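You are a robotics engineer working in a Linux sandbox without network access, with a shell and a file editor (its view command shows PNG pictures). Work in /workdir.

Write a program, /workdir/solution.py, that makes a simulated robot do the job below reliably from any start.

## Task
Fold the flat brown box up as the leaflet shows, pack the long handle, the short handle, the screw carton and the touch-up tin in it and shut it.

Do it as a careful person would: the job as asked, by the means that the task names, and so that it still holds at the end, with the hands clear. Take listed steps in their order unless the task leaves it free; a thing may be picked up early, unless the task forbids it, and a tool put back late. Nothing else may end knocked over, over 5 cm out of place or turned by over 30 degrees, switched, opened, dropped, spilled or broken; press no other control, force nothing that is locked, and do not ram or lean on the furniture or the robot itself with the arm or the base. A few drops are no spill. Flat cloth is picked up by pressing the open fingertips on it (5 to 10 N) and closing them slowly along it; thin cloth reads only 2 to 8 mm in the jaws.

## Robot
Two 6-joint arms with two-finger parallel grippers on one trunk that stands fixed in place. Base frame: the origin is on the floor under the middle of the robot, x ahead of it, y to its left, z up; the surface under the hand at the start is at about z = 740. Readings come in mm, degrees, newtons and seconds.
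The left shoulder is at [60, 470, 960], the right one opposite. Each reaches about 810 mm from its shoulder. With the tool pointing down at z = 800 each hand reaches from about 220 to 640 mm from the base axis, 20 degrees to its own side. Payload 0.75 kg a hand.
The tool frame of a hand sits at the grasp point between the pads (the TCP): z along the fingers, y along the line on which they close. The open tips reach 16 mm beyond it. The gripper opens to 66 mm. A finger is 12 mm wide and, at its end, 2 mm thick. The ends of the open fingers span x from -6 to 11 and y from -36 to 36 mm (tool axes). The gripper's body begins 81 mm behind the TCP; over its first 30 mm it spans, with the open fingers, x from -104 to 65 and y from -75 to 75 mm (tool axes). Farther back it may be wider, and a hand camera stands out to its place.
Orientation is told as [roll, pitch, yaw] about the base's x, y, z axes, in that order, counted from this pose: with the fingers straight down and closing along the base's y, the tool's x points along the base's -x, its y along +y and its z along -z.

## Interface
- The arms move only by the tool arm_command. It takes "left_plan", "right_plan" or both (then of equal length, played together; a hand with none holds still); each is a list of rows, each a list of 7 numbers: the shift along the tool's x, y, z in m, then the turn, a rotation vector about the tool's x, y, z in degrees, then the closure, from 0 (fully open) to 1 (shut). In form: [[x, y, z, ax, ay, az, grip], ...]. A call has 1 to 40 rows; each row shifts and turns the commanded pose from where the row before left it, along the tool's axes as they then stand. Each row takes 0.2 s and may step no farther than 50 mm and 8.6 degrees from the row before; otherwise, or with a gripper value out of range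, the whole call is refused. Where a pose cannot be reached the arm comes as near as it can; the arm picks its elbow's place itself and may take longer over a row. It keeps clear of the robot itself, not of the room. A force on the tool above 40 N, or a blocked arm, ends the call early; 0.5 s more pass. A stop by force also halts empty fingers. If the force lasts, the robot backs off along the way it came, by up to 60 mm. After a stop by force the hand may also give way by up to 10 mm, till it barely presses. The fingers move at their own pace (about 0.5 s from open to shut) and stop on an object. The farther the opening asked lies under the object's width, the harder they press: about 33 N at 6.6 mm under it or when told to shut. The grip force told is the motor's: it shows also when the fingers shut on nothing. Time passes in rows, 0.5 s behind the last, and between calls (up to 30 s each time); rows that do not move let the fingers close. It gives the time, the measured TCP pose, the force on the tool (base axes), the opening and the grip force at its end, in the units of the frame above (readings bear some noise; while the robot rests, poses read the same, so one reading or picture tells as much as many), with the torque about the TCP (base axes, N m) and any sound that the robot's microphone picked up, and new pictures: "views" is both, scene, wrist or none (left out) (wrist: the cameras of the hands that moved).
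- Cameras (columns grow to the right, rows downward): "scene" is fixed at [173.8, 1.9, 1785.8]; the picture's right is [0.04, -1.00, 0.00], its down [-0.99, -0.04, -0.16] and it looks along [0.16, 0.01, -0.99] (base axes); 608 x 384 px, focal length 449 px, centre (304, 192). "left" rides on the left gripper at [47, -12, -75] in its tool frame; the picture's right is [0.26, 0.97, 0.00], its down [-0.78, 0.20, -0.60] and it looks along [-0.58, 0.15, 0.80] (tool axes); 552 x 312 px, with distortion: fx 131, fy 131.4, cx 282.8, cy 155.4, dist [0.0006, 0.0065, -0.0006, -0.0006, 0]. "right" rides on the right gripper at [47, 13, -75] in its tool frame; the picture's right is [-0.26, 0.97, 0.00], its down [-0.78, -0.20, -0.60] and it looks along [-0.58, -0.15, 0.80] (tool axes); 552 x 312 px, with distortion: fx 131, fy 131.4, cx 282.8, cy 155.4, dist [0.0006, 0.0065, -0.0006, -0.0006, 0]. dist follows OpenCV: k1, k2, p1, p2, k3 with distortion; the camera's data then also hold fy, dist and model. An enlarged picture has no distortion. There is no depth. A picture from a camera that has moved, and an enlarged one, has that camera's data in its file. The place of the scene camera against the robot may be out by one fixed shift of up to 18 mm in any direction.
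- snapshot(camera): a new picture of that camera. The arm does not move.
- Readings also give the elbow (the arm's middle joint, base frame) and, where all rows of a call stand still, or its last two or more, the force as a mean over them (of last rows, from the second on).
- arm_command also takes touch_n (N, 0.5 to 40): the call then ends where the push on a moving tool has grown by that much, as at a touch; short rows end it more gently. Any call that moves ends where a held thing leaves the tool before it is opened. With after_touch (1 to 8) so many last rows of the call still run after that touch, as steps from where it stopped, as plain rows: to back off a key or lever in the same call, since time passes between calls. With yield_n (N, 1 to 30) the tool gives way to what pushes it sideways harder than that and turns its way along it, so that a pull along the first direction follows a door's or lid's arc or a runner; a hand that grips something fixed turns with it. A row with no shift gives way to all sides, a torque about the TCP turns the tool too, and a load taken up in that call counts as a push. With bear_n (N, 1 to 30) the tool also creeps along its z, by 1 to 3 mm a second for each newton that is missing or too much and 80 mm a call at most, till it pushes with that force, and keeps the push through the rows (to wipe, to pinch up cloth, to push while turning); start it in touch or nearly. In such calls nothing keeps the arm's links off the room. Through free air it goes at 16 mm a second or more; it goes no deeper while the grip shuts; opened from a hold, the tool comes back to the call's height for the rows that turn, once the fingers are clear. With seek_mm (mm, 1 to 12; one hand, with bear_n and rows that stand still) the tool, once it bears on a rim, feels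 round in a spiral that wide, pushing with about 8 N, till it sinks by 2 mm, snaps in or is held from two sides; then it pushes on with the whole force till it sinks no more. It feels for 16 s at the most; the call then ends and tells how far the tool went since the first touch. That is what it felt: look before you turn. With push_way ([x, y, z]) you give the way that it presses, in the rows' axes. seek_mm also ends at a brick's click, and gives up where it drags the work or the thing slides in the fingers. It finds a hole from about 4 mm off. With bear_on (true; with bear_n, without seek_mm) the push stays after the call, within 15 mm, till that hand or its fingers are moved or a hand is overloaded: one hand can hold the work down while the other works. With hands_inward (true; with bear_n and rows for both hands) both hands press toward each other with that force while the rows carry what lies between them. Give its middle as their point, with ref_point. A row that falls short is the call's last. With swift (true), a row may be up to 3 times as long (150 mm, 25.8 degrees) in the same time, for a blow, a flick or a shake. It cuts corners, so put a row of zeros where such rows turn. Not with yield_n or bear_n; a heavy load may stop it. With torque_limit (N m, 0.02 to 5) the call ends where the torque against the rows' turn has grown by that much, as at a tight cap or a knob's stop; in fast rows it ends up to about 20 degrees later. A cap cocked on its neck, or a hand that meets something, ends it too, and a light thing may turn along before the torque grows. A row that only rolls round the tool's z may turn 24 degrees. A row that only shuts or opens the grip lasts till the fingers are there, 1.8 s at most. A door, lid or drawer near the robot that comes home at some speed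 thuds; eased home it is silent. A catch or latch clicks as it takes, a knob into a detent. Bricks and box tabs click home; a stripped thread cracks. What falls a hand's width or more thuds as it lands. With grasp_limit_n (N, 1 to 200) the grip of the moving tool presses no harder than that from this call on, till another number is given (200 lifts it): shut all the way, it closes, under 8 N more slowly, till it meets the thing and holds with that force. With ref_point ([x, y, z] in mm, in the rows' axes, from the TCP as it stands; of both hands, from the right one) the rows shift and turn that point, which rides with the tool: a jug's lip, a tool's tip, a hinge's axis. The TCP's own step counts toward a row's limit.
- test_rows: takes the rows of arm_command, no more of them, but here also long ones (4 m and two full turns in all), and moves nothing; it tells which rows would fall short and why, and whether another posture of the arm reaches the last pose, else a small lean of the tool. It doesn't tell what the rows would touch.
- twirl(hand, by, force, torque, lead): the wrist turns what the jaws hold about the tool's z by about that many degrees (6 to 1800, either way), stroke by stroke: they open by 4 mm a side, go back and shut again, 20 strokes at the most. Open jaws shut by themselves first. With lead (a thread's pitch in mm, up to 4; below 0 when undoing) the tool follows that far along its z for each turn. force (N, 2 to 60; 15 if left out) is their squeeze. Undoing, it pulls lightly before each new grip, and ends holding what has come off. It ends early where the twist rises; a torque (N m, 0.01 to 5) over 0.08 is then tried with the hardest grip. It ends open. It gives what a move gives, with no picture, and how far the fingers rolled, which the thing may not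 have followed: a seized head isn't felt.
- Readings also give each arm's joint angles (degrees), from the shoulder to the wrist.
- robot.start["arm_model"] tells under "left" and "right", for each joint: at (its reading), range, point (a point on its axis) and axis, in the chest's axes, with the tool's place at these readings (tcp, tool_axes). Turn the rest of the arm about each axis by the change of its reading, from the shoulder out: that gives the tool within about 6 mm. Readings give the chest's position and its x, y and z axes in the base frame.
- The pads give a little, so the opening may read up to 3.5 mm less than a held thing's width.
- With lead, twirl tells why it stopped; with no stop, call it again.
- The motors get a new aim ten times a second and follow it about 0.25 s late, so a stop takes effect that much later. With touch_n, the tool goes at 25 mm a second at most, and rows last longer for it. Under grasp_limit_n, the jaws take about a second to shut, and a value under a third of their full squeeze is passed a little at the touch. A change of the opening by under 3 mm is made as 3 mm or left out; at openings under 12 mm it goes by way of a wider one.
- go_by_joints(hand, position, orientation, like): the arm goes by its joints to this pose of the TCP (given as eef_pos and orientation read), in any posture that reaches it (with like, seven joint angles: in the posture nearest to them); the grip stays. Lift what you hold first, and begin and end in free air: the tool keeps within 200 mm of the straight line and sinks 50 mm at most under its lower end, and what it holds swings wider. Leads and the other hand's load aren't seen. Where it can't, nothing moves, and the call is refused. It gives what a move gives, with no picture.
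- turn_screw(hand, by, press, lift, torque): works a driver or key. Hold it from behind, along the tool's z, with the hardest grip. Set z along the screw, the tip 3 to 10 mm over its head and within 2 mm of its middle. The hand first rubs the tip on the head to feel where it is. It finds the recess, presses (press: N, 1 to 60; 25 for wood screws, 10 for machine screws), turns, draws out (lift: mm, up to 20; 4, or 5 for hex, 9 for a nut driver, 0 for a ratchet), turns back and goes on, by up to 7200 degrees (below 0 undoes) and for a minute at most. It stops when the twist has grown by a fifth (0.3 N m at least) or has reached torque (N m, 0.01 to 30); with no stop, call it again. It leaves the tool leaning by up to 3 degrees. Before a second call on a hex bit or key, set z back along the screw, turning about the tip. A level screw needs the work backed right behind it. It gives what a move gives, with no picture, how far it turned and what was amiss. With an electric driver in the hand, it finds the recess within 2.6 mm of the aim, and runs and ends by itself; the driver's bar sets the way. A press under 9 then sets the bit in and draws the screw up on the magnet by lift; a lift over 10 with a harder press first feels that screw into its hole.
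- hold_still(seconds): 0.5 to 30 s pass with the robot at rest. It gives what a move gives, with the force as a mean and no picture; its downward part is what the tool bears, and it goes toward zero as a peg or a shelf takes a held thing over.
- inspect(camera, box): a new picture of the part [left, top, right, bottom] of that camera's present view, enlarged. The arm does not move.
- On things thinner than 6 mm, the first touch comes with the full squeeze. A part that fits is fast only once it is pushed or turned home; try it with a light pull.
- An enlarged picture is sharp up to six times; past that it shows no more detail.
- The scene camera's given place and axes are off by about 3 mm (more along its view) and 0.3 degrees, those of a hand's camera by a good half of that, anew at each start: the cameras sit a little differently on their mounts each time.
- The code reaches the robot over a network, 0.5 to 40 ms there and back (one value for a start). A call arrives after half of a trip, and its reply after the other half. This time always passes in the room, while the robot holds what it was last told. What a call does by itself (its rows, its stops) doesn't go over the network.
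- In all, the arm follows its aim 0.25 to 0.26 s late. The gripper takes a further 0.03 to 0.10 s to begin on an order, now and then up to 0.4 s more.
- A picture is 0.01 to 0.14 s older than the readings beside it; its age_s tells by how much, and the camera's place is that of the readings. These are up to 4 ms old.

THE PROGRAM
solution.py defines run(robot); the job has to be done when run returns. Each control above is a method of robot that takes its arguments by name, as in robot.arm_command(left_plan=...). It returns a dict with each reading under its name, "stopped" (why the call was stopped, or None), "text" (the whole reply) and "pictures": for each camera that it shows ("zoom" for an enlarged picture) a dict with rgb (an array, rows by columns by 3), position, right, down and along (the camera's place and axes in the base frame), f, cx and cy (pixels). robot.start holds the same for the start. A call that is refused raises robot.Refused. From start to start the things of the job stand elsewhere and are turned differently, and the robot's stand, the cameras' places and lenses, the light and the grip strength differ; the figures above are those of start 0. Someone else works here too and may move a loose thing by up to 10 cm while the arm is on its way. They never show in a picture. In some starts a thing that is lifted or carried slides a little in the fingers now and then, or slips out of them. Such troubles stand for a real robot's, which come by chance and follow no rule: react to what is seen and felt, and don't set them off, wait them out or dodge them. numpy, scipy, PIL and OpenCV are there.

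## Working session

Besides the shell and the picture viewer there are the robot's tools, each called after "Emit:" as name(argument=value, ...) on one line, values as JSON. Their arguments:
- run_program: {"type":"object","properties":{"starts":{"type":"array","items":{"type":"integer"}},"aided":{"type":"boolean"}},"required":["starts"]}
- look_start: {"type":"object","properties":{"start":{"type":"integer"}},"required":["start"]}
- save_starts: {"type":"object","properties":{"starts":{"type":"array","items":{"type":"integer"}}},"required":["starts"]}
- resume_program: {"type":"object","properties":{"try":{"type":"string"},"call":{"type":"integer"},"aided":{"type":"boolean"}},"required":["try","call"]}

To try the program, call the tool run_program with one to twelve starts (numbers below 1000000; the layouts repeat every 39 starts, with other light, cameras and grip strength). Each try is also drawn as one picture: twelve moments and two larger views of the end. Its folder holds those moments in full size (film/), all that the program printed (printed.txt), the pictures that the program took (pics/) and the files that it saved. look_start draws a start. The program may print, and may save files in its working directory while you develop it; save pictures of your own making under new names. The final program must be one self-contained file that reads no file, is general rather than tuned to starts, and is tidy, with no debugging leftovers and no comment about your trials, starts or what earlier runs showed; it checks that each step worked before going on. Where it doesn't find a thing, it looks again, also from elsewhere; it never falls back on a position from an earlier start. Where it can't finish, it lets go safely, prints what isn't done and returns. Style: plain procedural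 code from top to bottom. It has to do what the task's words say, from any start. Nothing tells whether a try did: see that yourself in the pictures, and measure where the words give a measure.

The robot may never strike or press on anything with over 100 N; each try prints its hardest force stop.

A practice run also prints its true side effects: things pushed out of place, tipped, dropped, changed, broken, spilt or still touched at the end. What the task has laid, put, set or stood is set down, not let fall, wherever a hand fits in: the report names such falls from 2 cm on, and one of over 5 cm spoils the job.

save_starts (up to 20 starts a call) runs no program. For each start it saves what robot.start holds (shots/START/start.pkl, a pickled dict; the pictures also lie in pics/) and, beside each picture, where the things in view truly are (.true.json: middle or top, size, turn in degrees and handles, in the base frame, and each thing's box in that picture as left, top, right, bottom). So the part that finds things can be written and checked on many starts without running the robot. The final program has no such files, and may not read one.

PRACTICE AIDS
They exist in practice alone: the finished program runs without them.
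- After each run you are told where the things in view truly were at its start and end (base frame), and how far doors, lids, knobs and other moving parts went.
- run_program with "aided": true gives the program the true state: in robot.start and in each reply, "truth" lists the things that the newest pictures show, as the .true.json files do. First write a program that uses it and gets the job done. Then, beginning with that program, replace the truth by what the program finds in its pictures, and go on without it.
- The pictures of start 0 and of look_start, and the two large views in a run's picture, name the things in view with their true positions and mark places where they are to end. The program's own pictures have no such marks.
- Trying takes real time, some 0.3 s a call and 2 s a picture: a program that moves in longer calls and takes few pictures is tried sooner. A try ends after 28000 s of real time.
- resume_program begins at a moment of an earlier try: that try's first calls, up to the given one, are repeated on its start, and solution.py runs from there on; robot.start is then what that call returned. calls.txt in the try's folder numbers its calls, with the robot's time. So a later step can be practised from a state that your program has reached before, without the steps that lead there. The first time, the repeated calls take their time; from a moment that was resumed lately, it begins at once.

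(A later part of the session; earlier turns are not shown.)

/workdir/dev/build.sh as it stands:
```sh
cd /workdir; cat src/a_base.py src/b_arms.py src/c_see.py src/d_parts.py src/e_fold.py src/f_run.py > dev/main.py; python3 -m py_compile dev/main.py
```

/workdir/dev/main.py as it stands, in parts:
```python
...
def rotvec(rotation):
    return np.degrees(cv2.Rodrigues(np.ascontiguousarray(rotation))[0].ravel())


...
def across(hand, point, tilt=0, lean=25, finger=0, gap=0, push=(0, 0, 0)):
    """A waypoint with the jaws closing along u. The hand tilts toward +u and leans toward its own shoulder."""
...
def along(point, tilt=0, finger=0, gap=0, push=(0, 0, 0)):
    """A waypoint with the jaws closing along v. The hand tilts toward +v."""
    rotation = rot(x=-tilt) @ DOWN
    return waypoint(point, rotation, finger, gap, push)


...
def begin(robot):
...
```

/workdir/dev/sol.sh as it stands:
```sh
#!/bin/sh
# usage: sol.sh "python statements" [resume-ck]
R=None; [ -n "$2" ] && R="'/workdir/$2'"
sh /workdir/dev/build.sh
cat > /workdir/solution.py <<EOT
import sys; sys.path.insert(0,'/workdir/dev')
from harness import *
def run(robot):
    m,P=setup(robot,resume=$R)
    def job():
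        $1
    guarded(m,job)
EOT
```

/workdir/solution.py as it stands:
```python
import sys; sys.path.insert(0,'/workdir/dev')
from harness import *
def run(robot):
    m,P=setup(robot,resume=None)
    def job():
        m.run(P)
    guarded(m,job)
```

Emit:
run_program(starts=[5,10,13,18,26,30], aided=true)

```text
start 5: the program ran to its end; ended at 537 s after 219 calls; force stops 0; side effects: none; picture: runs/062_start5/film.png
truly, at the start (base frame, mm): flat brown box middle [387.0, 150.0, 741.0], turned -11.0 degrees; long handle middle [363.0, -80.0, 748.0], turned 174.0 degrees; flat brown box inside top [388.0, 152.0, 743.0], turned -11.0 degrees; short handle middle [400.0, -178.0, 748.0], turned -88.0 degrees; screw carton middle [573.0, -2.0, 750.0], turned -25.0 degrees; touch-up tin middle [546.0, -143.0, 751.0], turned 180.0 degrees; flat brown box back wall middle [409.0, 264.0, 741.0], turned to -0.0 degrees (shut 90.0, open 0.0); flat brown box right back ear middle [532.0, 241.0, 741.0], turned to 0.0 degrees (shut 90.0, open 0.0); flat brown box left back ear middle [285.0, 287.0, 741.0], turned to 0.0 degrees (shut 90.0, open 0.0); flat brown box lid middle [429.0, 373.0, 741.0], turned to 0.0 degrees (shut 90.0, open 0.0); flat brown box right side middle [511.0, 127.0, 741.0], turned to 0.0 degrees (shut 90.0, open 0.0); flat brown box left side middle [264.0, 174.0, 741.0], turned to 0.0 degrees (shut 90.0, open 0.0); flat brown box right lid wing middle [543.0, 355.0, 741.0], turned to 0.0 degrees (shut 90.0, open 0.0); flat brown box left lid wing middle [316.0, 397.0, 741.0], turned to 0.0 degrees (shut 90.0, open 0.0); flat brown box front wall middle [366.0, 37.0, 741.0], turned to -0.0 degrees (shut 90.0,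 open 0.0); flat brown box inner wall middle [356.0, -17.0, 741.0], turned to 0.0 degrees (shut 90.0, open 0.0)
truly, at the end (base frame, mm): flat brown box middle [422.0, 93.0, 741.0], turned 2.0 degrees; long handle middle [283.0, -286.0, 748.0], turned -91.0 degrees; flat brown box inside top [422.0, 95.0, 743.0], turned 2.0 degrees; short handle middle [377.0, -229.0, 748.0], turned -1.0 degrees; screw carton middle [368.0, -286.0, 750.0], turned 46.0 degrees; flat brown box inner wall middle [426.0, -27.0, 808.0], turned to 1.5 degrees (shut 90.0, open 0.0); flat brown box wall top middle [426.0, -29.0, 782.0], turned to 42.9 degrees (shut 90.0, open 0.0); flat brown box lid middle [416.0, 319.0, 747.0], turned to -1.9 degrees (shut 90.0, open 0.0); flat brown box left back ear middle [343.0, 176.0, 768.0], turned to 96.8 degrees (shut 90.0, open 0.0); flat brown box back wall middle [419.0, 209.0, 743.0], turned to 3.5 degrees (shut 90.0, open 0.0); flat brown box front wall middle [426.0, -14.0, 760.0], turned to 49.7 degrees (shut 90.0, open 0.0); flat brown box right back ear middle [495.0, 181.0, 766.0], turned to 96.4 degrees (shut 90.0, open 0.0); flat brown box left front ear middle [351.0, 2.0, 768.0], turned to 87.2 degrees (shut 90.0, open 0.0); flat brown box left lid wing middle [300.0, 319.0, 747.0], turned to 1.3 degrees (shut 90.0, open 0.0); flat brown box right lid wing middle [531.0, 326.0, 747.0], turned to 1.4 degrees (shut 90.0, open 0.0); flat brown box right front ear middle [498.0, 5.0, 766.0], turned to 85.9 degrees (shut 90.0, open 0.0)
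truly, parts that move: flat brown box back wall turns from 90 (shut) to 0 (open) degrees: -0 at the start, -0 to 20.7 on the way, 3.5 at the end; flat brown box right back ear turns from 90 (shut) to 0 (open) degrees: 0 at the start, -75.1 to 172 on the way, 96.4 at the end; flat brown box left back ear turns from 90 (shut) to 0 (open) degrees: 0 at the start, -27.9 to 172 on the way, 96.8 at the end; flat brown box lid turns from 90 (shut) to 0 (open) degrees: 0 at the start, -2.1 to 0 on the way, -1.9 at the end; flat brown box right side turns from 90 (shut) to 0 (open) degrees: 0 at the start, 0 to 160 on the way, 88.4 at the end; flat brown box left side turns from 90 (shut) to 0 (open) degrees: 0 at the start, 0 to 148.5 on the way, 84.9 at the end; flat brown box right lid wing turns from 90 (shut) to 0 (open) degrees: 0 at the start, 0 to 6.2 on the way, 1.4 at the end; flat brown box left lid wing turns from 90 (shut) to 0 (open) degrees: 0 at the start, 0 to 7.8 on the way, 1.3 at the end

start 10: the program ran to its end; ended at 100 s after 39 calls; force stops 0; side effects: none; picture: runs/062_start10/film.png
truly, at the start (base frame, mm): flat brown box middle [279.0, 131.0, 741.0], turned -20.0 degrees; long handle middle [227.0, -133.0, 748.0], turned 15.0 degrees; flat brown box inside top [279.0, 132.0, 743.0], turned -20.0 degrees; short handle middle [375.0, -159.0, 748.0], turned 99.0 degrees; screw carton middle [520.0, -169.0, 750.0], turned -21.0 degrees; touch-up tin middle [371.0, -315.0, 751.0], turned 135.0 degrees; packed carton middle [715.0, -352.0, 890.0], turned -95.0 degrees; flat brown box front wall middle [239.0, 22.0, 741.0], turned to -0.0 degrees (shut 90.0, open 0.0); flat brown box wall top middle [229.0, -3.0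, 741.0], turned to -0.0 degrees (shut 90.0, open 0.0); flat brown box right front ear middle [356.0, -23.0, 741.0], turned to -0.0 degrees (shut 90.0, open 0.0); flat brown box inner wall middle [220.0, -29.0, 741.0], turned to 0.0 degrees (shut 90.0, open 0.0); packed carton middle [715.0, -360.0, 790.0], turned -86.0 degrees; flat brown box right side middle [397.0, 87.0, 741.0], turned to 0.0 degrees (shut 90.0, open 0.0); flat brown box left side middle [161.0, 174.0, 741.0], turned to 0.0 degrees (shut 90.0, open 0.0); flat brown box back wall middle [319.0, 239.0, 741.0], turned to -0.0 degrees (shut 90.0, open 0.0); flat brown box right back ear middle [436.0, 196.0, 741.0], turned to 0.0 degrees (shut 90.0, open 0.0)
truly, at the end (base frame, mm): flat brown box middle [279.0, 131.0, 741.0], turned -20.0 degrees; long handle middle [227.0, -133.0, 748.0], turned 15.0 degrees; flat brown box inside top [279.0, 132.0, 743.0], turned -20.0 degrees; short handle middle [375.0, -159.0, 748.0], turned 99.0 degrees; screw carton middle [520.0, -169.0, 750.0], turned -21.0 degrees; touch-up tin middle [371.0, -315.0, 751.0], turned 135.0 degrees; flat brown box lid middle [357.0, 343.0, 741.0], turned to 0.0 degrees (shut 90.0, open 0.0); flat brown box left lid wing middle [250.0, 386.0, 741.0], turned to 0.0 degrees (shut 90.0, open 0.0); flat brown box lid flap middle [394.0, 443.0, 741.0], turned to 0.0 degrees (shut 90.0, open 0.0); flat brown box back wall middle [319.0, 239.0, 741.0], turned to -0.0 degrees (shut 90.0, open 0.0); flat brown box right lid wing middle [467.0, 306.0, 741.0], turned to 0.0 degrees (shut 90.0, open 0.0); flat brown box left back ear middle [201.0, 282.0, 741.0], turned to 0.0 degrees (shut 90.0, open 0.0); flat brown box right back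 ear middle [436.0, 196.0, 741.0], turned to 0.0 degrees (shut 90.0, open 0.0); flat brown box left side middle [161.0, 174.0, 741.0], turned to 0.0 degrees (shut 90.0, open 0.0); flat brown box right side middle [397.0, 87.0, 741.0], turned to 0.0 degrees (shut 90.0, open 0.0); packed carton middle [715.0, -352.0, 890.0], turned -95.0 degrees
truly, parts that move: flat brown box front wall turns from 90 (shut) to 0 (open) degrees: -0 at the start, -0 to -0 on the way, -0 at the end; flat brown box wall top turns from 90 (shut) to 0 (open) degrees: -0 at the start, -0 to -0 on the way, -0 at the end; flat brown box right front ear turns from 90 (shut) to 0 (open) degrees: -0 at the start, -0 to -0 on the way, -0 at the end; flat brown box inner wall turns from 90 (shut) to 0 (open) degrees: 0 at the start, 0 to 0 on the way, 0 at the end; flat brown box right side turns from 90 (shut) to 0 (open) degrees: 0 at the start, 0 to 0 on the way, 0 at the end; flat brown box left side turns from 90 (shut) to 0 (open) degrees: 0 at the start, 0 to 0 on the way, 0 at the end; flat brown box back wall turns from 90 (shut) to 0 (open) degrees: -0 at the start, -0 to -0 on the way, -0 at the end; flat brown box right back ear turns from 90 (shut) to 0 (open) degrees: 0 at the start, 0 to 0 on the way, 0 at the end

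start 13: the program ran to its end; ended at 913 s after 385 calls; force stops 0; side effects: none; picture: runs/062_start13/film.png
truly, at the start (base frame, mm): flat brown box middle [319.0, 203.0, 741.0], turned 32.0 degrees; long handle middle [278.0, -63.0, 748.0], turned 15.0 degrees; flat brown box inside top [319.0, 205.0, 743.0], turned 32.0 degrees; short handle middle [230.0, -184.0, 748.0], turned 162.0 degrees; screw carton middle [414.0, -130.0, 750.0], turned 3.0 degrees; touch-up tin middle [430.0, -223.0, 751.0], turned 43.0 degrees; flat brown box front wall middle [381.0, 105.0, 741.0], turned to -0.0 degrees (shut 90.0, open 0.0); flat brown box left side middle [213.0, 137.0, 741.0], turned to 0.0 degrees (shut 90.0, open 0.0); flat brown box wall top middle [395.0, 82.0, 741.0], turned to -0.0 degrees (shut 90.0, open 0.0); flat brown box inner wall middle [410.0, 59.0, 741.0], turned to -0.0 degrees (shut 90.0, open 0.0); flat brown box left front ear middle [275.0, 37.0, 741.0], turned to -0.0 degrees (shut 90.0, open 0.0); flat brown box back wall middle [258.0, 301.0, 741.0], turned to -0.0 degrees (shut 90.0, open 0.0); flat brown box right side middle [426.0, 270.0, 741.0], turned to 0.0 degrees (shut 90.0, open 0.0); packed carton middle [715.0, -252.0, 890.0], turned -95.0 degrees; flat brown box right front ear middle [488.0, 170.0, 741.0], turned to -0.0 degrees (shut 90.0, open 0.0); flat brown box left back ear middle [152.0, 234.0, 741.0], turned to 0.0 degrees (shut 90.0, open 0.0)
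truly, at the end (base frame, mm): flat brown box middle [413.0, -48.0, 741.0], turned -3.0 degrees; flat brown box inside top [413.0, -47.0, 743.0], turned -3.0 degrees; flat brown box wall top middle [408.0, -137.0, 790.0], turned to 83.4 degrees (shut 90.0, open 0.0); flat brown box front wall middle [408.0, -140.0, 766.0], turned to 89.4 degrees (shut 90.0, open 0.0); flat brown box inner wall middle [408.0, -133.0, 767.0], turned to 95.7 degrees (shut 90.0, open 0.0); flat brown box lid flap middle [408.0, -129.0, 763.0], turned to 87.9 degrees (shut 90.0, open 0.0); flat brown box right front ear middle [480.0, -141.0, 766.0], turned to 89.6 degrees (shut 90.0, open 0.0); flat brown box lid middle [414.0, -43.0, 786.0], turned to 92.3 degrees (shut 90.0, open 0.0); flat brown box right lid wing middle [508.0, -51.0, 768.0], turned to 97.1 degrees (shut 90.0, open 0.0); flat brown box right side middle [515.0, -54.0, 766.0], turned to 89.4 degrees (shut 90.0, open 0.0); flat brown box left lid wing middle [318.0, -40.0, 768.0], turned to 93.6 degrees (shut 90.0, open 0.0); flat brown box left side middle [312.0, -42.0, 766.0], turned to 89.9 degrees (shut 90.0, open 0.0); packed carton middle [715.0, -252.0, 890.0], turned -95.0 degrees; flat brown box back wall middle [419.0, 43.0, 766.0], turned to 89.7 degrees (shut 90.0, open 0.0); flat brown box left back ear middle [344.0, 44.0, 765.0], turned to 90.0 degrees (shut 90.0, open 0.0); flat brown box right back ear middle [493.0, 36.0, 766.0], turned to 89.6 degrees (shut 90.0, open 0.0)
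truly, parts that move: flat brown box front wall turns from 90 (shut) to 0 (open) degrees: -0 at the start, -0 to 91.6 on the way, 89.4 at the end; flat brown box left side turns from 90 (shut) to 0 (open) degrees: 0 at the start, 0 to 147.9 on the way, 89.9 at the end; flat brown box wall top turns from 90 (shut) to 0 (open) degrees: -0 at the start, -0 to 86.6 on the way, 83.4 at the end; flat brown box inner wall turns from 90 (shut) to 0 (open) degrees: -0 at the start, -0.1 to 121 on the way, 95.7 at the end; flat brown box left front ear turns from 90 (shut) to 0 (open) degrees: -0 at the start, -26.6 to 158.5 on the way, 89.6 at the end; flat brown box back wall turns from 90 (shut) to 0 (open) degrees: -0 at the start, -10.4 to 90.8 on the way, 89.7 at the end; flat brown box right side turns from 90 (shut) to 0 (open) degrees: 0 at the start, -0.2 to 150.8 on the way, 89.4 at the end; flat brown box right front ear turns from 90 (shut) to 0 (open) degrees: -0 at the start, -42.8 to 154.6 on the way, 89.6 at the end

start 18: the program ran to its end; ended at 508 s after 218 calls; force stops 1, the hardest at 46 N; side effects: none; picture: runs/062_start18/film.png
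truly, at the start (base frame, mm): flat brown box middle [304.0, 153.0, 741.0], turned -11.0 degrees; long handle middle [267.0, -125.0, 748.0], turned 8.0 degrees; flat brown box inside top [304.0, 155.0, 743.0], turned -11.0 degrees; short handle middle [291.0, -326.0, 748.0], turned 33.0 degrees; screw carton middle [489.0, -243.0, 750.0], turned 50.0 degrees; touch-up tin middle [490.0, -171.0, 751.0], turned -97.0 degrees; flat brown box front wall middle [283.0, 40.0, 741.0], turned to -0.0 degrees (shut 90.0, open 0.0); flat brown box wall top middle [277.0, 13.0, 741.0], turned to -0.0 degrees (shut 90.0, open 0.0); flat brown box inner wall middle [272.0, -14.0, 741.0], turned to 0.0 degrees (shut 90.0, open 0.0); flat brown box left front ear middle [159.0, 61.0, 741.0], turned to -0.0 degrees (shut 90.0, open 0.0); flat brown box right front ear middle [406.0, 14.0, 741.0], turned to -0.0 degrees (shut 90.0, open 0.0); flat brown box left side middle [181.0, 177.0, 741.0], turned to 0.0 degrees (shut 90.0, open 0.0); flat brown box right side middle [428.0, 130.0, 741.0], turned to 0.0 degrees (shut 90.0, open 0.0); flat brown box back wall middle [326.0, 267.0, 741.0], turned to -0.0 degrees (shut 90.0, open 0.0); flat brown box left back ear middle [202.0, 290.0, 741.0], turned to 0.0 degrees (shut 90.0, open 0.0); flat brown box right back ear middle [449.0, 243.0, 741.0], turned to 0.0 degrees (shut 90.0, open 0.0)
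truly, at the end (base frame, mm): flat brown box middle [404.0, 27.0, 741.0], turned 0.0 degrees; long handle middle [417.0, -284.0, 748.0], turned 135.0 degrees; flat brown box inside top [404.0, 29.0, 743.0], turned 0.0 degrees; short handle middle [291.0, -326.0, 748.0], turned 33.0 degrees; screw carton middle [489.0, -243.0, 750.0], turned 50.0 degrees; touch-up tin middle [312.0, -234.0, 751.0], turned 173.0 degrees; flat brown box inner wall middle [403.0, -74.0, 801.0], turned to 33.6 degrees (shut 90.0, open 0.0); flat brown box wall top middle [403.0, -93.0, 783.0], turned to 55.7 degrees (shut 90.0, open 0.0); flat brown box front wall middle [403.0, -79.0, 760.0], turned to 51.6 degrees (shut 90.0, open 0.0); flat brown box lid middle [405.0, 254.0, 744.0], turned to -0.8 degrees (shut 90.0, open 0.0); flat brown box lid flap middle [406.0, 360.0, 746.0], turned to 0.2 degrees (shut 90.0, open 0.0); flat brown box left lid wing middle [290.0, 258.0, 745.0], turned to 1.3 degrees (shut 90.0, open 0.0); flat brown box right lid wing middle [521.0, 256.0, 745.0], turned to 0.7 degrees (shut 90.0, open 0.0); flat brown box left back ear middle [327.0, 122.0, 768.0], turned to 77.4 degrees (shut 90.0, open 0.0); flat brown box back wall middle [405.0, 143.0, 742.0], turned to 1.8 degrees (shut 90.0, open 0.0); flat brown box right back ear middle [482.0, 112.0, 769.0], turned to 96.3 degrees (shut 90.0, open 0.0)
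truly, parts that move: flat brown box front wall turns from 90 (shut) to 0 (open) degrees: -0 at the start, -0 to 91.5 on the way, 51.6 at the end; flat brown box wall top turns from 90 (shut) to 0 (open) degrees: -0 at the start, -0 to 98.1 on the way, 55.7 at the end; flat brown box inner wall turns from 90 (shut) to 0 (open) degrees: 0 at the start, 0 to 63.2 on the way, 33.6 at the end; flat brown box left front ear turns from 90 (shut) to 0 (open) degrees: -0 at the start, -29.7 to 159.6 on the way, 87.1 at the end; flat brown box right front ear turns from 90 (shut) to 0 (open) degrees: -0 at the start, -17.9 to 149.1 on the way, 81.6 at the end; flat brown box left side turns from 90 (shut) to 0 (open) degrees: 0 at the start, 0 to 149.2 on the way, 84.9 at the end; flat brown box right side turns from 90 (shut) to 0 (open) degrees: 0 at the start, -0.4 to 144.6 on the way, 82.8 at the end; flat brown box back wall turns from 90 (shut) to 0 (open) degrees: -0 at the start, -0 to 16.7 on the way, 1.8 at the end

start 26: the program ran to its end; ended at 921 s after 386 calls; force stops 0; side effects: none; picture: runs/062_start26/film.png
truly, at the start (base frame, mm): flat brown box middle [256.0, 125.0, 741.0], turned -2.0 degrees; long handle middle [452.0, -326.0, 748.0], turned -159.0 degrees; flat brown box inside top [256.0, 126.0, 743.0], turned -2.0 degrees; short handle middle [360.0, -191.0, 748.0], turned -96.0 degrees; screw carton middle [224.0, -145.0, 750.0], turned -151.0 degrees; touch-up tin middle [263.0, -356.0, 751.0], turned 106.0 degrees; flat brown box front wall middle [252.0, 9.0, 741.0], turned to -0.0 degrees (shut 90.0, open 0.0); flat brown box wall top middle [251.0, -18.0, 741.0], turned to -0.0 degrees (shut 90.0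, open 0.0); flat brown box inner wall middle [250.0, -45.0, 741.0], turned to 0.0 degrees (shut 90.0, open 0.0); flat brown box right front ear middle [378.0, 3.0, 741.0], turned to -0.0 degrees (shut 90.0, open 0.0); flat brown box right side middle [382.0, 120.0, 741.0], turned to 0.0 degrees (shut 90.0, open 0.0); packed carton middle [715.0, -352.0, 890.0], turned -95.0 degrees; flat brown box back wall middle [260.0, 240.0, 741.0], turned to -0.0 degrees (shut 90.0, open 0.0); flat brown box right back ear middle [385.0, 236.0, 741.0], turned to 0.0 degrees (shut 90.0, open 0.0); packed carton middle [715.0, -360.0, 790.0], turned -86.0 degrees
truly, at the end (base frame, mm): flat brown box middle [398.0, -60.0, 741.0], turned -2.0 degrees; flat brown box inside top [398.0, -58.0, 743.0], turned -2.0 degrees; flat brown box wall top middle [395.0, -148.0, 790.0], turned to 80.8 degrees (shut 90.0, open 0.0); flat brown box front wall middle [395.0, -151.0, 766.0], turned to 89.5 degrees (shut 90.0, open 0.0); flat brown box lid flap middle [395.0, -140.0, 769.0], turned to 87.6 degrees (shut 90.0, open 0.0); flat brown box inner wall middle [395.0, -144.0, 767.0], turned to 98.2 degrees (shut 90.0, open 0.0); flat brown box lid middle [398.0, -53.0, 789.0], turned to 92.2 degrees (shut 90.0, open 0.0); flat brown box right lid wing middle [492.0, -60.0, 770.0], turned to 98.0 degrees (shut 90.0, open 0.0); flat brown box right side middle [500.0, -63.0, 766.0], turned to 89.6 degrees (shut 90.0, open 0.0); flat brown box left lid wing middle [302.0, -53.0, 770.0], turned to 93.2 degrees (shut 90.0, open 0.0); flat brown box left side middle [296.0, -56.0, 766.0], turned to 89.6 degrees (shut 90.0, open 0.0); flat brown box back wall middle [401.0, 33.0, 766.0],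 turned to 88.1 degrees (shut 90.0, open 0.0); leaflet middle [682.0, 184.0, 873.0], turned -93.0 degrees; flat brown box left back ear middle [326.0, 29.0, 766.0], turned to 95.2 degrees (shut 90.0, open 0.0); flat brown box right back ear middle [476.0, 23.0, 766.0], turned to 95.2 degrees (shut 90.0, open 0.0); packed carton middle [715.0, -352.0, 890.0], turned -95.0 degrees
truly, parts that move: flat brown box front wall turns from 90 (shut) to 0 (open) degrees: -0 at the start, -0 to 91.5 on the way, 89.5 at the end; flat brown box wall top turns from 90 (shut) to 0 (open) degrees: -0 at the start, -0 to 84.5 on the way, 80.8 at the end; flat brown box inner wall turns from 90 (shut) to 0 (open) degrees: 0 at the start, 0 to 120.5 on the way, 98.2 at the end; flat brown box right front ear turns from 90 (shut) to 0 (open) degrees: -0 at the start, -34.6 to 149.1 on the way, 89.6 at the end; flat brown box right side turns from 90 (shut) to 0 (open) degrees: 0 at the start, 0 to 148.6 on the way, 89.6 at the end; flat brown box back wall turns from 90 (shut) to 0 (open) degrees: -0 at the start, -9.7 to 90.7 on the way, 88.1 at the end; flat brown box right back ear turns from 90 (shut) to 0 (open) degrees: 0 at the start, -34.5 to 172 on the way, 95.2 at the end; flat brown box lid flap turns from 90 (shut) to 0 (open) degrees: 0 at the start, 0 to 128.5 on the way, 87.6 at the end

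start 30: the program ran to its end; ended at 239 s after 145 calls; force stops 0; side effects: none; picture: runs/062_start30/film.png
truly, at the start (base frame, mm): flat brown box middle [293.0, 48.0, 741.0], turned 15.0 degrees; long handle middle [273.0, -244.0, 748.0], turned -29.0 degrees; flat brown box inside top [292.0, 49.0, 743.0], turned 15.0 degrees; short handle middle [238.0, -406.0, 748.0], turned -68.0 degrees; screw carton middle [538.0, -191.0, 750.0], turned -106.0 degrees; touch-up tin middle [426.0, -278.0, 751.0], turned 77.0 degrees; flat brown box front wall middle [323.0, -64.0, 741.0], turned to -0.0 degrees (shut 90.0, open 0.0); flat brown box wall top middle [330.0, -91.0, 741.0], turned to -0.0 degrees (shut 90.0, open 0.0); flat brown box inner wall middle [337.0, -117.0, 741.0], turned to 0.0 degrees (shut 90.0, open 0.0); flat brown box left front ear middle [202.0, -98.0, 741.0], turned to -0.0 degrees (shut 90.0, open 0.0); flat brown box left side middle [171.0, 15.0, 741.0], turned to 0.0 degrees (shut 90.0, open 0.0); flat brown box right front ear middle [444.0, -33.0, 741.0], turned to -0.0 degrees (shut 90.0, open 0.0); flat brown box right side middle [414.0, 80.0, 741.0], turned to 0.0 degrees (shut 90.0, open 0.0); flat brown box back wall middle [263.0, 159.0, 741.0], turned to -0.0 degrees (shut 90.0, open 0.0); flat brown box right back ear middle [384.0, 191.0, 741.0], turned to 0.0 degrees (shut 90.0, open 0.0); flat brown box lid middle [234.0, 266.0, 741.0], turned to 0.0 degrees (shut 90.0, open 0.0)
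truly, at the end (base frame, mm): flat brown box middle [369.0, 36.0, 742.0], turned 3.0 degrees; flat brown box inside top [369.0, 38.0, 743.0], turned 3.0 degrees; short handle middle [238.0, -406.0, 748.0], turned -68.0 degrees; screw carton middle [538.0, -191.0, 750.0], turned -106.0 degrees; flat brown box inner wall middle [377.0, -134.0, 742.0], turned to -0.0 degrees (shut 90.0, open 0.0); flat brown box lid middle [359.0, 262.0, 742.0], turned to 0.0 degrees (shut 90.0, open 0.0); flat brown box wall top middle [375.0, -107.0, 742.0], turned to 0.1 degrees (shut 90.0, open 0.0); flat brown box front wall middle [374.0, -80.0, 742.0], turned to -0.0 degrees (shut 90.0, open 0.0); flat brown box lid flap middle [354.0, 368.0, 742.0], turned to 0.0 degrees (shut 90.0, open 0.0); flat brown box right lid wing middle [474.0, 270.0, 742.0], turned to 0.1 degrees (shut 90.0, open 0.0); flat brown box back wall middle [364.0, 152.0, 742.0], turned to -0.0 degrees (shut 90.0, open 0.0); flat brown box left lid wing middle [243.0, 260.0, 742.0], turned to 0.0 degrees (shut 90.0, open 0.0); flat brown box left front ear middle [249.0, -87.0, 742.0], turned to 0.0 degrees (shut 90.0, open 0.0); flat brown box right front ear middle [500.0, -76.0, 742.0], turned to 0.5 degrees (shut 90.0, open 0.0); flat brown box right back ear middle [489.0, 157.0, 742.0], turned to 0.0 degrees (shut 90.0, open 0.0); flat brown box left back ear middle [239.0, 146.0, 742.0], turned to 0.0 degrees (shut 90.0, open 0.0)
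truly, parts that move: flat brown box front wall turns from 90 (shut) to 0 (open) degrees: -0 at the start, -0 to -0 on the way, -0 at the end; flat brown box wall top turns from 90 (shut) to 0 (open) degrees: -0 at the start, -0 to 0.1 on the way, 0.1 at the end; flat brown box inner wall turns from 90 (shut) to 0 (open) degrees: 0 at the start, 0 to 0 on the way, -0 at the end; flat brown box left front ear turns from 90 (shut) to 0 (open) degrees: -0 at the start, -0 to -0 on the way, 0 at the end; flat brown box left side turns from 90 (shut) to 0 (open) degrees: 0 at the start, 0 to 0 on the way, 0 at the end; flat brown box right front ear turns from 90 (shut) to 0 (open) degrees: -0 at the start, -0 to 0.5 on the way, 0.5 at the end; flat brown box right side turns from 90 (shut) to 0 (open) degrees: 0 at the start, 0 to 0 on the way, -0 at the end; flat brown box back wall turns from 90 (shut) to 0 (open) degrees: -0 at the start, -0 to -0 on the way, -0 at the end
```

```bash
cd /workdir; python3 dev/sum.py 062
```

```text
== 062_start5
  blank[388.5 160.0 -10.7] 0.99; 23:cal True err[2.8 4.4 0.5]; 28:survey long [368 -73]err[6 7 0] short[407 -170]err[7 8 1] screw[576 4]err[3 6 2] touch[551 -134]err[5 10 0]; 32: long [6 6 1]; 42: short[7 5 1]; 51: screw[4 7 -1]; 60: touch[8 8 0]; 69:move_part ; 77:slide_blan @396,40,-1; 95:cal True err[2.1 5.0 0.3]; 99:photograph ; 107:crease_nea nS18/19; 121:fold_over nS84/86@399,48,-5; 129:crease_sid fS26/29; 143:fold_over fS89/88@409,49,-5 sure0.79; 152:fold_ear nfe87/91 ffe-36/0 nbe-10/0 fbe-36/0 sure0.82; 161:fold_ear ffe78/83 fbe-28/0; 170:fold_ear nbe89/88; 179:fold_ear fbe83/89; 187:pinch_back nS81/83 nbe98/93; 195:pinch_back fS85/87 fbe97/93; 203:crease_fro F16/24; 
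  #! roll_front: the right hand cannot go that way
  
  #! While letting go: the right hand cannot reach that far
  219:roll_front F50/74 T43/0@425,99,2; 
  #! Stopped: the front wall stays at 74 degrees. Not done: rolling the front wall over, folding the wings up, folding the flap up, packing the parts, shutting the lid.
 
== 062_start10
  blank[286.0 113.5 -20.5] 1.00; 22:cal False err[6.9 -17.4 -0.3]; 39:cal False err[7.0 -17.5 -0.3]; 
  #! Stopped: the cameras could not be calibrated on the flat box. Not done: getting the flat box into place, folding the sides up, folding the ears in, rolling the front wall over, folding the wings up, folding the flap up, packing
 
== 062_start13
  blank[326.2 200.8 31.9] 0.99; 23:cal True err[-2.7 1.5 0.7]; 28:survey long [277 -60]err[-1 3 1] short[229 -182]err[-1 2 0] screw[413 -131]err[-1 -1 0] touch[431 -216]err[1 7 0]; 32: long [-2 3 0]; 
  #! 35 move_part  l[100 143 245]e[-1 1 1]F[3 -1 3]g66 R[-173 -305 60]e[4 243 -1]F[-4 -4 -1]g0  stopped in row 9 (right hand): the held thing left the tool
  
  #! Moving the long handle: stopped in row 9 (right hand): the held thing left the tool
  46:move_part ; 51:survey long [-0 4 1] short[-0 2 2] screw[0 -1 -0] touch[1 7 0]; 55: long [-1 4 0]; 64: short[1 4 1]; 73: screw[2 -2 0]; 82:move_part ; 91:slide_blan @410,47,4; 99:slide_blan @408,32,1; 117:cal True err[-5.2 1.6 0.1]; 121:photograph ; 129:crease_nea nS10/11; 143:fold_over nS84/82@411,38,-3; 151:crease_sid fS25/23; 165:fold_over fS86/84@422,40,-3 sure0.83; 174:fold_ear nfe87/89 ffe-21/0 nbe-10/0 fbe-21/0 sure0.84; 183:fold_ear ffe85/87; 192:fold_ear nbe85/88; 201:fold_ear fbe84/84; 209:pinch_back nS82/86 nbe97/93; 217:pinch_back fS83/86 fbe97/98; 225:crease_fro F17/16; 244:roll_front F90/89 T80/80 I100/100@436,37,-2; 250:carry_tray @398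,-46,-0; 258:crease_sid nW20/21; 272:fold_over nW98/100@397,-47,-1; 280:crease_sid fW22/20; 294:fold_over nW92/96 fW98/100@403,-46,-2; 304:fold_flap P68/66; 311:seat_front T87/78@405,-44,-2; 316:survey long [-3 4 0] short[-4 3 0] screw[-4 -2 -2] touch[-4 5 0]; 320: long [-2 3 0]; 330: short[-2 2 1]; 340: screw[-3 -4 -3]; 349: touch[-2 3 0]; 359:pack_parts ; 368:crease_lid B0/22 L-1/0; 385:tuck_flap B90/90 L92/92 P88/88 fW97/90@410,-47,-3; 
  #! The box is folded, packed and shut.
 
== 062_start18
  blank[293.2 159.0 -10.5] 0.99; 23:cal True err[3.5 1.6 0.2]; 28:survey long [272 -122]err[5 3 0] short[297 -324]err[6 2 -0] screw[498 -241]err[10 2 2] touch[496 -167]err[6 4 0]; 32: long [5 2 0]; 41: touch[6 -0 0]; 50:move_part ; 58:slide_blan @351,49,-0; 66:slide_blan @383,32,7; 84:cal True err[3.2 1.3 0.0]; 88:photograph ; 96:crease_nea nS11/14; 110:fold_over nS84/85@388,37,5; 118:crease_sid fS24/36; 132:fold_over fS82/84@396,41,5; 141:fold_ear nfe87/84 nbe-12/0; 150:fold_ear ffe81/86; 159:fold_ear nbe84/88; 168:fold_ear fbe82/84; 176:pinch_back nS82/86 nbe97/93; 184:pinch_back fS83/85 fbe97/100; 192:crease_fro F16/18; 
  #! 199 roll_front  L[-17 49 20]e[0 5 -0]F[-0 2 6]g0 R[47 -79 32]e[-1 -2 -3]F[-4 -6 2]g31 T=98 I=47 nfe=92 ffe=92 stopped in row 10 (right hand): the held thing left the tool
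  
  #! 203 roll_front  L[-14 47 22]e[3 3 1]F[2 -2 -1]g0 R[48 -85 31]e[0 3 7]F[0 -1 1]g22  stopped in row 3 (left hand): the force on the tool passed its limit at 46 N
  
  #! roll_front: stopped in row 3 (left hand): the force on the tool passed its limit at 46 N
  218:roll_front F52/74 T56/0 I34/0@408,29,-0; 
  #! Stopped: the front wall stays at 74 degrees. Not done: rolling the front wall over, folding the wings up, folding the flap up, packing the parts, shutting the lid.
 
== 062_start26
  blank[265.0 133.8 -2.0] 1.00; 23:cal True err[2.9 3.0 0.5]; 28:survey long [460 -320]err[8 6 0] short[366 -186]err[6 5 1] screw[225 -134]err[1 10 -5] touch[269 -351]err[6 5 0]; 32: short[6 4 0]; 48: screw[2 8 -2]; 58:move_part ; 66:slide_blan @394,42,-1; 74:slide_blan @403,33,-0; 92:cal True err[0.3 2.5 0.3]; 96:photograph ; 104:crease_nea nS11/10; 112:crease_nea nS19/18; 126:fold_over nS84/84@406,42,-3; 134:crease_sid fS25/22 sure0.85; 148:fold_over fS85/85@417,44,-4 sure0.84; 157:fold_ear nfe86/89 ffe-15/0 nbe-10/0 fbe-15/0 sure0.86; 166:fold_ear ffe82/82; 175:fold_ear nbe84/88; 184:fold_ear fbe84/86; 192:pinch_back nS81/84 nbe97/93; 200:pinch_back fS82/84 fbe97/100; 208:crease_fro F19/19; 227:roll_front F90/88 T79/80 I100/100@427,41,-4; 233:carry_tray @398,-47,-0; 241:crease_sid nW21/21; 255:fold_over nW98/102@397,-49,-1; 263:crease_sid fW23/20; 277:fold_over nW92/94 fW98/101@399,-49,-1; 287:fold_flap P67/63; 294:seat_front T84/76@400,-50,-1; 299:survey long [4 5 -0] short[2 5 0] screw[4 3 0] touch[2 5 0]; 303: long [5 4 0]; 
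  #! Moving the long handle: the jaws did not close on the long handle
  313:move_part ; 318:survey long [4 5 0] short[3 4 -1] screw[3 2 -3] touch[2 4 0]; 322: long [4 4 0]; 331: short[4 3 0]; 341: screw[5 -2 0]; 350: touch[3 2 0]; 360:pack_parts ; 369:crease_lid B0/22 L-1/0; 386:tuck_flap B88/93 L92/90 P88/88@400,-53,-2; 
  #! The box is folded, packed and shut.
 
== 062_start30
  blank[279.2 55.5 12.3] 0.96; 23:cal True err[-2.7 -3.2 -0.9]; 28:survey long [267 -246]err[-6 -2 -1] short[230 -408]err[-8 -2 0] screw[531 -194]err[-7 -2 -7] touch[420 -282]err[-6 -4 0]; 32:survey ; 40:slide_blan @367,30,2; 58:cal True err[-4.6 -3.0 -0.9]; 62:photograph ; 
  #! 64 crease_near_side  L[122 32 21]e[5 1 1]F[-13 11 8]g66 R[-110 29 27]e[-0 -0 6]F[-2 -6 4]g0  right hand out of reach, approached as far as the arm can: row 4 (row 4: the arm would meet the robot's body; short by 16.0 mm and 2.0
  
  #! raise_panel: a pose was out of reach
  79:crease_nea nS0/0; 
  #! 81 crease_near_side  L[122 31 22]e[5 0 1]F[-10 9 7]g66 R[-111 28 24]e[-1 -2 3]F[-3 -8 4]g0  right hand out of reach, approached as far as the arm can: row 4 (row 4: the arm would meet the robot's body; short by 18.0 mm and 2.0 
  
  #! raise_panel: a pose was out of reach
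  96:crease_nea ; 
  #! 98 crease_near_side  L[123 31 21]e[6 0 0]F[-11 9 6]g66 R[-110 27 27]e[-0 -3 6]F[-2 -6 3]g0  right hand out of reach, approached as far as the arm can: row 4 (row 4: the arm would meet the robot's body; short by 17.0 mm and 2.0 
  
  #! raise_panel: a pose was out of reach
  113:crease_nea ; 
  #! 114 crease_near_side  L[122 32 29]e[-0 2 0]F[-1 1 3]g66 R[-110 30 34]e[0 -0 5]F[0 0 4]g0  right hand out of reach, approached as far as the arm can: row 24 (row 24: the arm would meet the robot's body; short by 4.0 mm and 0.0 d
  
  #! raise_panel: a pose was out of reach
  129: ; 
  #! 130 crease_near_side  L[121 32 24]e[-2 1 -5]F[-11 7 3]g66 R[-110 28 36]e[0 -2 7]F[2 1 3]g0  right hand out of reach, approached as far as the arm can: row 24 (row 24: the arm would meet the robot's body; short by 6.0 mm and 0.0
  
  #! raise_panel: a pose was out of reach
  145: ; 
  #! Stopped: the near side stays at 0 degrees. Not done: folding the sides up, folding the ears in, rolling the front wall over, folding the wings up, folding the flap up, packing the parts, shutting the lid.
 
```

```bash
cd /workdir; for s in 5 18 13 26; do echo == $s; grep -E 'roll_front' runs/062_start$s/out.txt | cut -c1-170; done; grep -E '^30[3-6] ' runs/062_start26/out.txt | cut -c1-170
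```

```text
== 5
204 roll_front  L[-17 46 22]e[0 1 -2]F[-3 3 4]g0 R[48 -207 37]e[-0 -3 -3]F[2 -0 3]g0 
205 roll_front  L[-17 45 21]e[1 1 0]F[-2 6 28]g0 R[46 -198 37]e[-2 -1 -3]F[-8 -5 2]g0 
206 roll_front  L[-16 46 21]e[1 1 0]F[-3 8 28]g0 R[46 -116 104]e[-2 4 1]F[-9 -10 1]g43 fS=81 F=83 I=7 T=10 ffe=88
207 roll_front  L[-16 45 21]e[1 1 0]F[-4 14 30]g0 R[42 -84 80]e[-6 7 -3]F[-7 -10 6]g37 F=91 I=12 T=48 nfe=103 ffe=98
208 roll_front  L[-16 45 21]e[1 0 0]F[-3 13 31]g0 R[41 -79 65]e[-7 4 -9]F[-10 -11 7]g34 fS=88 nS=88 F=90 T=82 nfe=97 ffe=96
#! roll_front: the right hand cannot go that way
== 18
193 roll_front  L[-18 50 23]e[-0 6 -0]F[-1 1 4]g0 R[48 -205 39]e[0 -1 -0]F[2 2 3]g0 
194 roll_front  L[-18 50 20]e[-1 6 -1]F[-1 3 26]g0 R[47 -199 39]e[-1 -2 -1]F[-7 -6 3]g0 
195 roll_front  L[-17 51 20]e[0 6 -1]F[-5 9 26]g0 R[47 -116 106]e[-1 4 3]F[-8 -9 2]g44 F=86 T=8 I=7 nfe=89 ffe=89 fS=80
196 roll_front  L[-17 50 20]e[0 5 -0]F[-5 14 28]g0 R[42 -84 83]e[-6 8 -1]F[-7 -8 6]g35 F=92 T=43 I=13 nfe=104 ffe=98
197 roll_front  L[-17 50 20]e[0 5 -0]F[-4 13 28]g0 R[42 -79 68]e[-6 4 -7]F[-8 -8 4]g35 F=88 T=72 I=16 nfe=95 ffe=95 fS=86
198 roll_front  L[-17 49 20]e[0 5 -0]F[-7 6 28]g0 R[43 -75 54]e[-5 -2 -6]F[-10 -11 9]g38 F=91 T=83 I=28 nS=89 fS=89
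#! 199 roll_front  L[-17 49 20]e[0 5 -0]F[-0 2 6]g0 R[47 -79 32]e[-1 -2 -3]F[-4 -6 2]g31 T=98 I=47 nfe=92 ffe=92 stopped in row 10 (right hand): the held thing left the t
200 roll_front  L[-17 49 20]e[1 5 -0]F[-9 16 30]g0 R[47 -79 32]e[-1 -2 -3]F[-12 -13 6]g31 
201 roll_front  L[-17 49 20]e[1 4 -0]F[-7 13 33]g0 R[48 -84 29]e[-0 4 4]F[12 14 -2]g22 F=89 I=62 nfe=90 ffe=90
202 roll_front  L[-17 48 20]e[1 4 -1]F[-8 13 32]g0 R[48 -85 29]e[-0 4 4]F[10 12 -2]g22 T=96
#! 203 roll_front  L[-14 47 22]e[3 3 1]F[2 -2 -1]g0 R[48 -85 31]e[0 3 7]F[0 -1 1]g22  stopped in row 3 (left hand): the force on the tool passed its limit at 46 N (the re
#! roll_front: stopped in row 3 (left hand): the force on the tool passed its limit at 46 N (the readings are from after the stop); the commanded pose is now the measured
== 13
226 roll_front  L[-17 45 21]e[1 0 -2]F[-1 2 3]g0 R[48 -203 37]e[-0 1 -2]F[1 0 2]g0 
227 roll_front  L[-16 44 20]e[2 -1 -1]F[3 -1 28]g0 R[48 -198 37]e[-0 -1 -3]F[-9 -8 4]g0 
228 roll_front  L[-15 44 20]e[2 -0 -0]F[-0 4 26]g0 R[46 -113 104]e[-2 7 1]F[-10 -10 1]g44 F=87 T=8 I=7 nfe=89 ffe=89
229 roll_front  L[-15 44 20]e[2 -1 -0]F[-2 11 27]g0 R[42 -81 80]e[-6 10 -3]F[-8 -11 5]g35 F=92 T=49 I=13 nfe=104 ffe=101
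230 roll_front  L[-15 44 20]e[2 -1 -1]F[-1 9 26]g0 R[42 -76 69]e[-6 7 -6]F[-11 -12 9]g34 T=53 I=37 nfe=100 ffe=99
231 roll_front  L[-15 44 20]e[2 -0 -1]F[-2 0 28]g0 R[47 -71 59]e[-1 3 -1]F[-12 -14 13]g39 T=41 I=69 nfe=97 ffe=96
232 roll_front  L[-15 44 20]e[2 -0 -1]F[-2 0 28]g0 R[43 -76 25]e[-5 1 -10]F[11 14 1]g32 F=89 T=48 I=102 nfe=89 fS=86 ffe=89
233 roll_front  L[-15 44 20]e[2 -0 -1]F[-1 1 27]g0 R[43 -80 23]e[-5 8 -2]F[9 12 -7]g24 nS=87 T=49 I=112
234 roll_front  L[-15 44 20]e[2 -0 -1]F[-0 -0 27]g0 R[44 -84 23]e[-4 4 -1]F[10 13 -2]g14 F=90 T=52 I=120 fS=87
235 roll_front  L[-15 45 20]e[3 0 -1]F[2 -1 36]g0 R[47 -86 24]e[-1 3 -1]F[-2 -2 -13]g9 T=58
236 roll_front  L[-66 -82 70]e[-1 3 -6]F[-4 7 3]g0 R[47 -86 24]e[-1 3 -1]F[-9 -7 6]g9 T=60
237 roll_front  L[-65 -84 68]e[-0 1 -2]F[-0 0 21]g0 R[48 -87 23]e[0 2 -1]F[-4 -3 4]g9 
238 roll_front  L[-65 -83 66]e[0 1 -5]F[-2 3 23]g0 R[49 -86 21]e[1 2 -4]F[-8 -8 13]g9 nS=89 T=81 I=100 heard: click, click
239 roll_front  L[-64 -86 138]e[1 -1 -2]F[0 1 -5]g0 R[50 -87 22]e[2 2 -3]F[3 2 -4]g9 
240 roll_front  l[-63 -86 140]e[2 -1 -1]F[-0 -0 -4]g0 R[50 -86 94]e[2 2 -0]F[2 4 -4]g49 
== 26
209 roll_front  L[-17 45 22]e[1 1 -2]F[-0 2 4]g0 R[49 -205 41]e[1 -1 1]F[3 0 4]g0 
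210 roll_front  L[-17 44 20]e[1 -0 -1]F[-3 3 32]g0 R[47 -199 39]e[-1 -2 -0]F[-9 -6 2]g0 
211 roll_front  L[-16 45 20]e[1 0 -1]F[-6 9 29]g0 R[45 -117 106]e[-3 3 3]F[-10 -11 0]g44 F=85 T=8 I=7 ffe=88 nfe=89
212 roll_front  L[-16 44 20]e[1 -0 -1]F[-3 13 31]g0 R[41 -84 82]e[-7 7 -1]F[-9 -10 6]g35 F=92 T=45 I=13 ffe=98 fS=81 nfe=103
213 roll_front  L[-16 44 20]e[1 -1 -1]F[-3 12 30]g0 R[41 -78 68]e[-7 5 -7]F[-11 -10 7]g35 T=57 I=34 fS=84 nfe=97
214 roll_front  L[-16 44 19]e[1 -0 -1]F[-1 1 32]g0 R[46 -73 55]e[-2 1 -5]F[-14 -17 10]g38 T=53 I=63 ffe=95 nfe=95
215 roll_front  L[-16 44 20]e[1 -0 -1]F[-2 0 32]g0 R[47 -77 36]e[-1 0 1]F[6 6 5]g32 I=92 ffe=92 fS=86 nfe=92
216 roll_front  L[-16 44 20]e[2 -0 -1]F[-1 1 30]g0 R[47 -84 31]e[-1 5 6]F[14 16 -2]g20 F=89 I=109 ffe=90 nS=87 nfe=90
217 roll_front  L[-16 44 20]e[2 -0 -1]F[-1 0 30]g0 R[48 -88 30]e[-0 1 5]F[6 8 -2]g10 T=56 I=120
218 roll_front  L[-65 -82 73]e[0 3 -3]F[-2 2 2]g0 R[49 -88 31]e[1 1 7]F[-3 -4 -2]g9 T=59 fS=88
219 roll_front  L[-64 -84 69]e[1 1 -1]F[-2 6 17]g0 R[49 -89 32]e[1 -0 8]F[-6 -7 -4]g8 
220 roll_front  L[-64 -83 67]e[1 2 -4]F[1 1 19]g0 R[49 -89 29]e[1 -1 4]F[-4 -4 12]g9 T=74 I=106 nS=88
221 roll_front  L[-64 -83 66]e[1 2 -4]F[4 -4 30]g0 R[49 -89 28]e[1 -1 3]F[-4 -3 12]g9 T=81 I=100 heard: click, click
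222 roll_front  L[-65 -86 136]e[0 -1 -5]F[0 2 -6]g0 R[50 -89 28]e[2 -0 4]F[-3 -5 -3]g9 
223 roll_front  l[-65 -86 137]e[0 -2 -3]F[-0 1 -5]g0 R[48 -90 95]e[0 -1 0]F[-0 -1 -5]g50 
304 move_part  l[-4 331 242]e[2 -0 4]F[-1 -1 -1]g66 R[67 -283 18]e[-2 -2 -0]F[0 -0 3]g38 
305 move_part  l[-4 331 242]e[2 -0 4]F[-1 0 -1]g66 R[65 -283 17]e[-4 -2 -2]F[-4 -2 -1]g0 
306 let_go  l[-4 331 242]e[2 -0 4]F[0 -1 -0]g66 R[65 -283 17]e[-4 -2 -2]F[-2 -1 1]g0 
```

```bash
cd /workdir && grep -E 'roll_front' runs/061_start0/out.txt | cut -c1-170 | sed -n 3,16p; grep -E 'roll_front' runs/059_start3/out.txt | cut -c1-170 | sed -n 3,16p
```

```text
187 roll_front  L[-17 44 21]e[0 -0 -0]F[-2 6 28]g0 R[45 -117 108]e[-3 2 5]F[-9 -11 0]g44 nfe=88 F=83 T=8 I=7 ffe=89
188 roll_front  L[-17 44 21]e[0 -0 -0]F[-2 12 30]g0 R[41 -87 84]e[-7 4 0]F[-9 -11 7]g34 nfe=99 F=91 T=39 I=12 ffe=102
189 roll_front  L[-17 44 21]e[0 -0 -0]F[-2 10 29]g0 R[41 -81 69]e[-7 2 -6]F[-11 -11 6]g35 nfe=95 F=88 T=75 ffe=95
190 roll_front  L[-17 44 21]e[0 -0 -0]F[-3 0 28]g0 R[45 -74 54]e[-3 -0 -6]F[-14 -15 6]g38 nS=90 F=91 T=97 I=15 fS=90
191 roll_front  L[-17 44 21]e[0 -1 -0]F[-3 1 28]g0 R[44 -78 29]e[-4 -0 -6]F[-1 1 2]g31 nfe=92 I=51 ffe=92
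192 roll_front  L[-18 44 21]e[-0 -1 0]F[-2 -0 25]g0 R[43 -83 26]e[-5 6 2]F[12 18 -5]g20 nfe=90 F=89 T=86 I=78 ffe=90
193 roll_front  L[-17 44 21]e[0 -1 -0]F[-3 1 30]g0 R[44 -88 27]e[-4 1 2]F[2 4 -6]g8 T=70 I=110
194 roll_front  L[-65 -85 75]e[0 -1 -0]F[2 -2 3]g0 R[47 -89 27]e[-1 -1 3]F[8 9 -4]g8 
195 roll_front  L[-66 -85 69]e[-1 -1 -2]F[2 -2 17]g0 R[47 -90 27]e[-1 -1 3]F[8 9 -6]g8 
196 roll_front  L[-65 -85 67]e[-0 -1 -3]F[4 -5 21]g0 R[46 -90 25]e[-2 -1 0]F[-0 0 12]g9 T=85 I=95 heard: click, click
197 roll_front  L[-65 -85 139]e[-0 -1 -1]F[-1 1 -5]g0 R[48 -89 27]e[0 -0 2]F[9 11 -4]g9 
198 roll_front  l[-65 -86 141]e[-0 -1 0]F[-0 0 -5]g0 R[48 -91 94]e[-0 -2 -1]F[-1 -1 -5]g50 
167 roll_front  L[-19 45 20]e[-1 1 -1]F[-2 7 25]g0 R[47 -118 106]e[-1 1 3]F[-10 -11 0]g44 nfe=88 F=84 T=8 I=7 fS=81 ffe=88
168 roll_front  L[-19 45 20]e[-1 0 -1]F[-2 10 29]g0 R[43 -87 82]e[-5 4 -2]F[-9 -13 6]g37 nfe=113 F=92 T=40 I=12 ffe=104
169 roll_front  L[-19 45 20]e[-1 0 -1]F[-2 11 27]g0 R[43 -81 72]e[-5 2 -3]F[-11 -12 10]g34 nfe=103 T=62 I=14 fS=83
170 roll_front  L[-18 46 19]e[-0 1 -1]F[-1 0 29]g0 R[47 -75 66]e[-1 -1 6]F[-9 -11 18]g37 T=54 I=39 ffe=102
171 roll_front  L[-18 46 20]e[-0 1 -1]F[-2 0 30]g0 R[48 -78 33]e[-0 -1 -2]F[1 3 5]g32 nS=88 nfe=89 F=88 T=71 I=76 fS=88 ffe=89
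#! 172 roll_front  L[-18 45 20]e[-0 1 -1]F[2 -2 4]g0 R[47 -88 25]e[-1 1 1]F[-2 -3 -0]g11 F=90 T=69 I=109 stopped in row 6 (right hand): the held thing left the tool; the 
173 roll_front  L[-18 45 20]e[-0 1 -1]F[-6 9 26]g0 R[47 -88 25]e[-1 1 1]F[-7 -8 4]g9 I=110
174 roll_front  L[-17 45 20]e[0 0 -1]F[-8 9 27]g0 R[47 -88 25]e[-1 0 1]F[-11 -12 4]g8 
175 roll_front  L[-70 -82 68]e[-4 3 -8]F[-5 7 3]g0 R[47 -88 25]e[-1 1 1]F[-8 -9 5]g8 
176 roll_front  L[-69 -83 68]e[-4 1 -3]F[-1 3 18]g0 R[48 -88 25]e[-0 0 1]F[-13 -13 5]g9 T=71
177 roll_front  L[-69 -83 67]e[-4 2 -4]F[-2 5 25]g0 R[48 -88 24]e[-0 0 -1]F[-2 -1 13]g9 T=82 I=99 heard: click, click
178 roll_front  L[-67 -84 137]e[-2 0 -4]F[0 -0 -4]g0 R[48 -87 27]e[0 1 3]F[-7 -6 -3]g9 
179 roll_front  l[-67 -85 138]e[-2 -0 -2]F[0 -0 -5]g0 R[47 -89 90]e[-1 -0 -5]F[-2 -2 -6]g50 
```

```bash
cd /workdir && cat > /tmp/x2.py <<'E'
globals().update(m.__dict__)
m.begin(P)
def ok(hand,goal):
    position,rotation=goal[:2]; start,axes=arms[hand]['command']
    rows=[[*(position+[0,0,150]-start)@axes/1000,*rotvec(axes.T@rotation),0],[*np.array([0,0,-.15])@rotation,0,0,0,0]]
    return 'body' not in P.r.test_rows(**{hand+'_plan':[[float(x) for x in r] for r in rows]})['text']
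def least(hand,fn):
    lo,hi=190,318
    for _ in range(6):
        mid=(lo+hi)/2
        if ok(hand,fn(mid)): hi=mid
        else: lo=mid
    return int(hi)
for name,hand,fn in (('R across z-25','right',lambda x,y:across('right',[x,y,-25],0,28)),
                     ('R across z3','right',lambda x,y:across('right',[x,y,3],0,28)),
                     ('R across z3 t8','right',lambda x,y:across('right',[x,y,3],8,28)),
                     ('R along z-25','right',lambda x,y:along([x,y,-25],-28)),
                     ('L across z-15','left',lambda x,y:across('left',[x,y,-15],0,24))):
    print('#',name,[(y,least(hand,lambda x:fn(x,y))) for y in ((-110,-60,-10,40,90,140,190) if hand=='right' else (-40,20,80,140,200))])
E
dev/sol.sh "exec(open('/tmp/x2.py').read(),dict(m=m,P=P))"; ls runs/062_start10/pics | head -50 | tr '\n' ' '
```

```text
000_left.json 000_left.png 000_right.json 000_right.png 000_scene.json 000_scene.png 004_zoom.json 004_zoom.png 006_left.json 006_left.png 008_left.json 008_left.png 009_left.json 009_left.png 011_left.json 011_left.png 012_left.json 012_left.png 013_left.json 013_left.png 015_zoom.json 015_zoom.png 016_left.json 016_left.png 019_right.json 019_right.png 020_right.json 020_right.png 022_right.json 022_right.png 023_right.json 023_right.png 025_right.json 025_right.png 026_right.json 026_right.png 027_zoom.json 027_zoom.png 028_right.json 028_right.png 033_left.json 033_left.png 034_left.json 034_left.png 036_left.json 036_left.png 037_left.json 037_left.png 039_left.json 039_left.png 
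```

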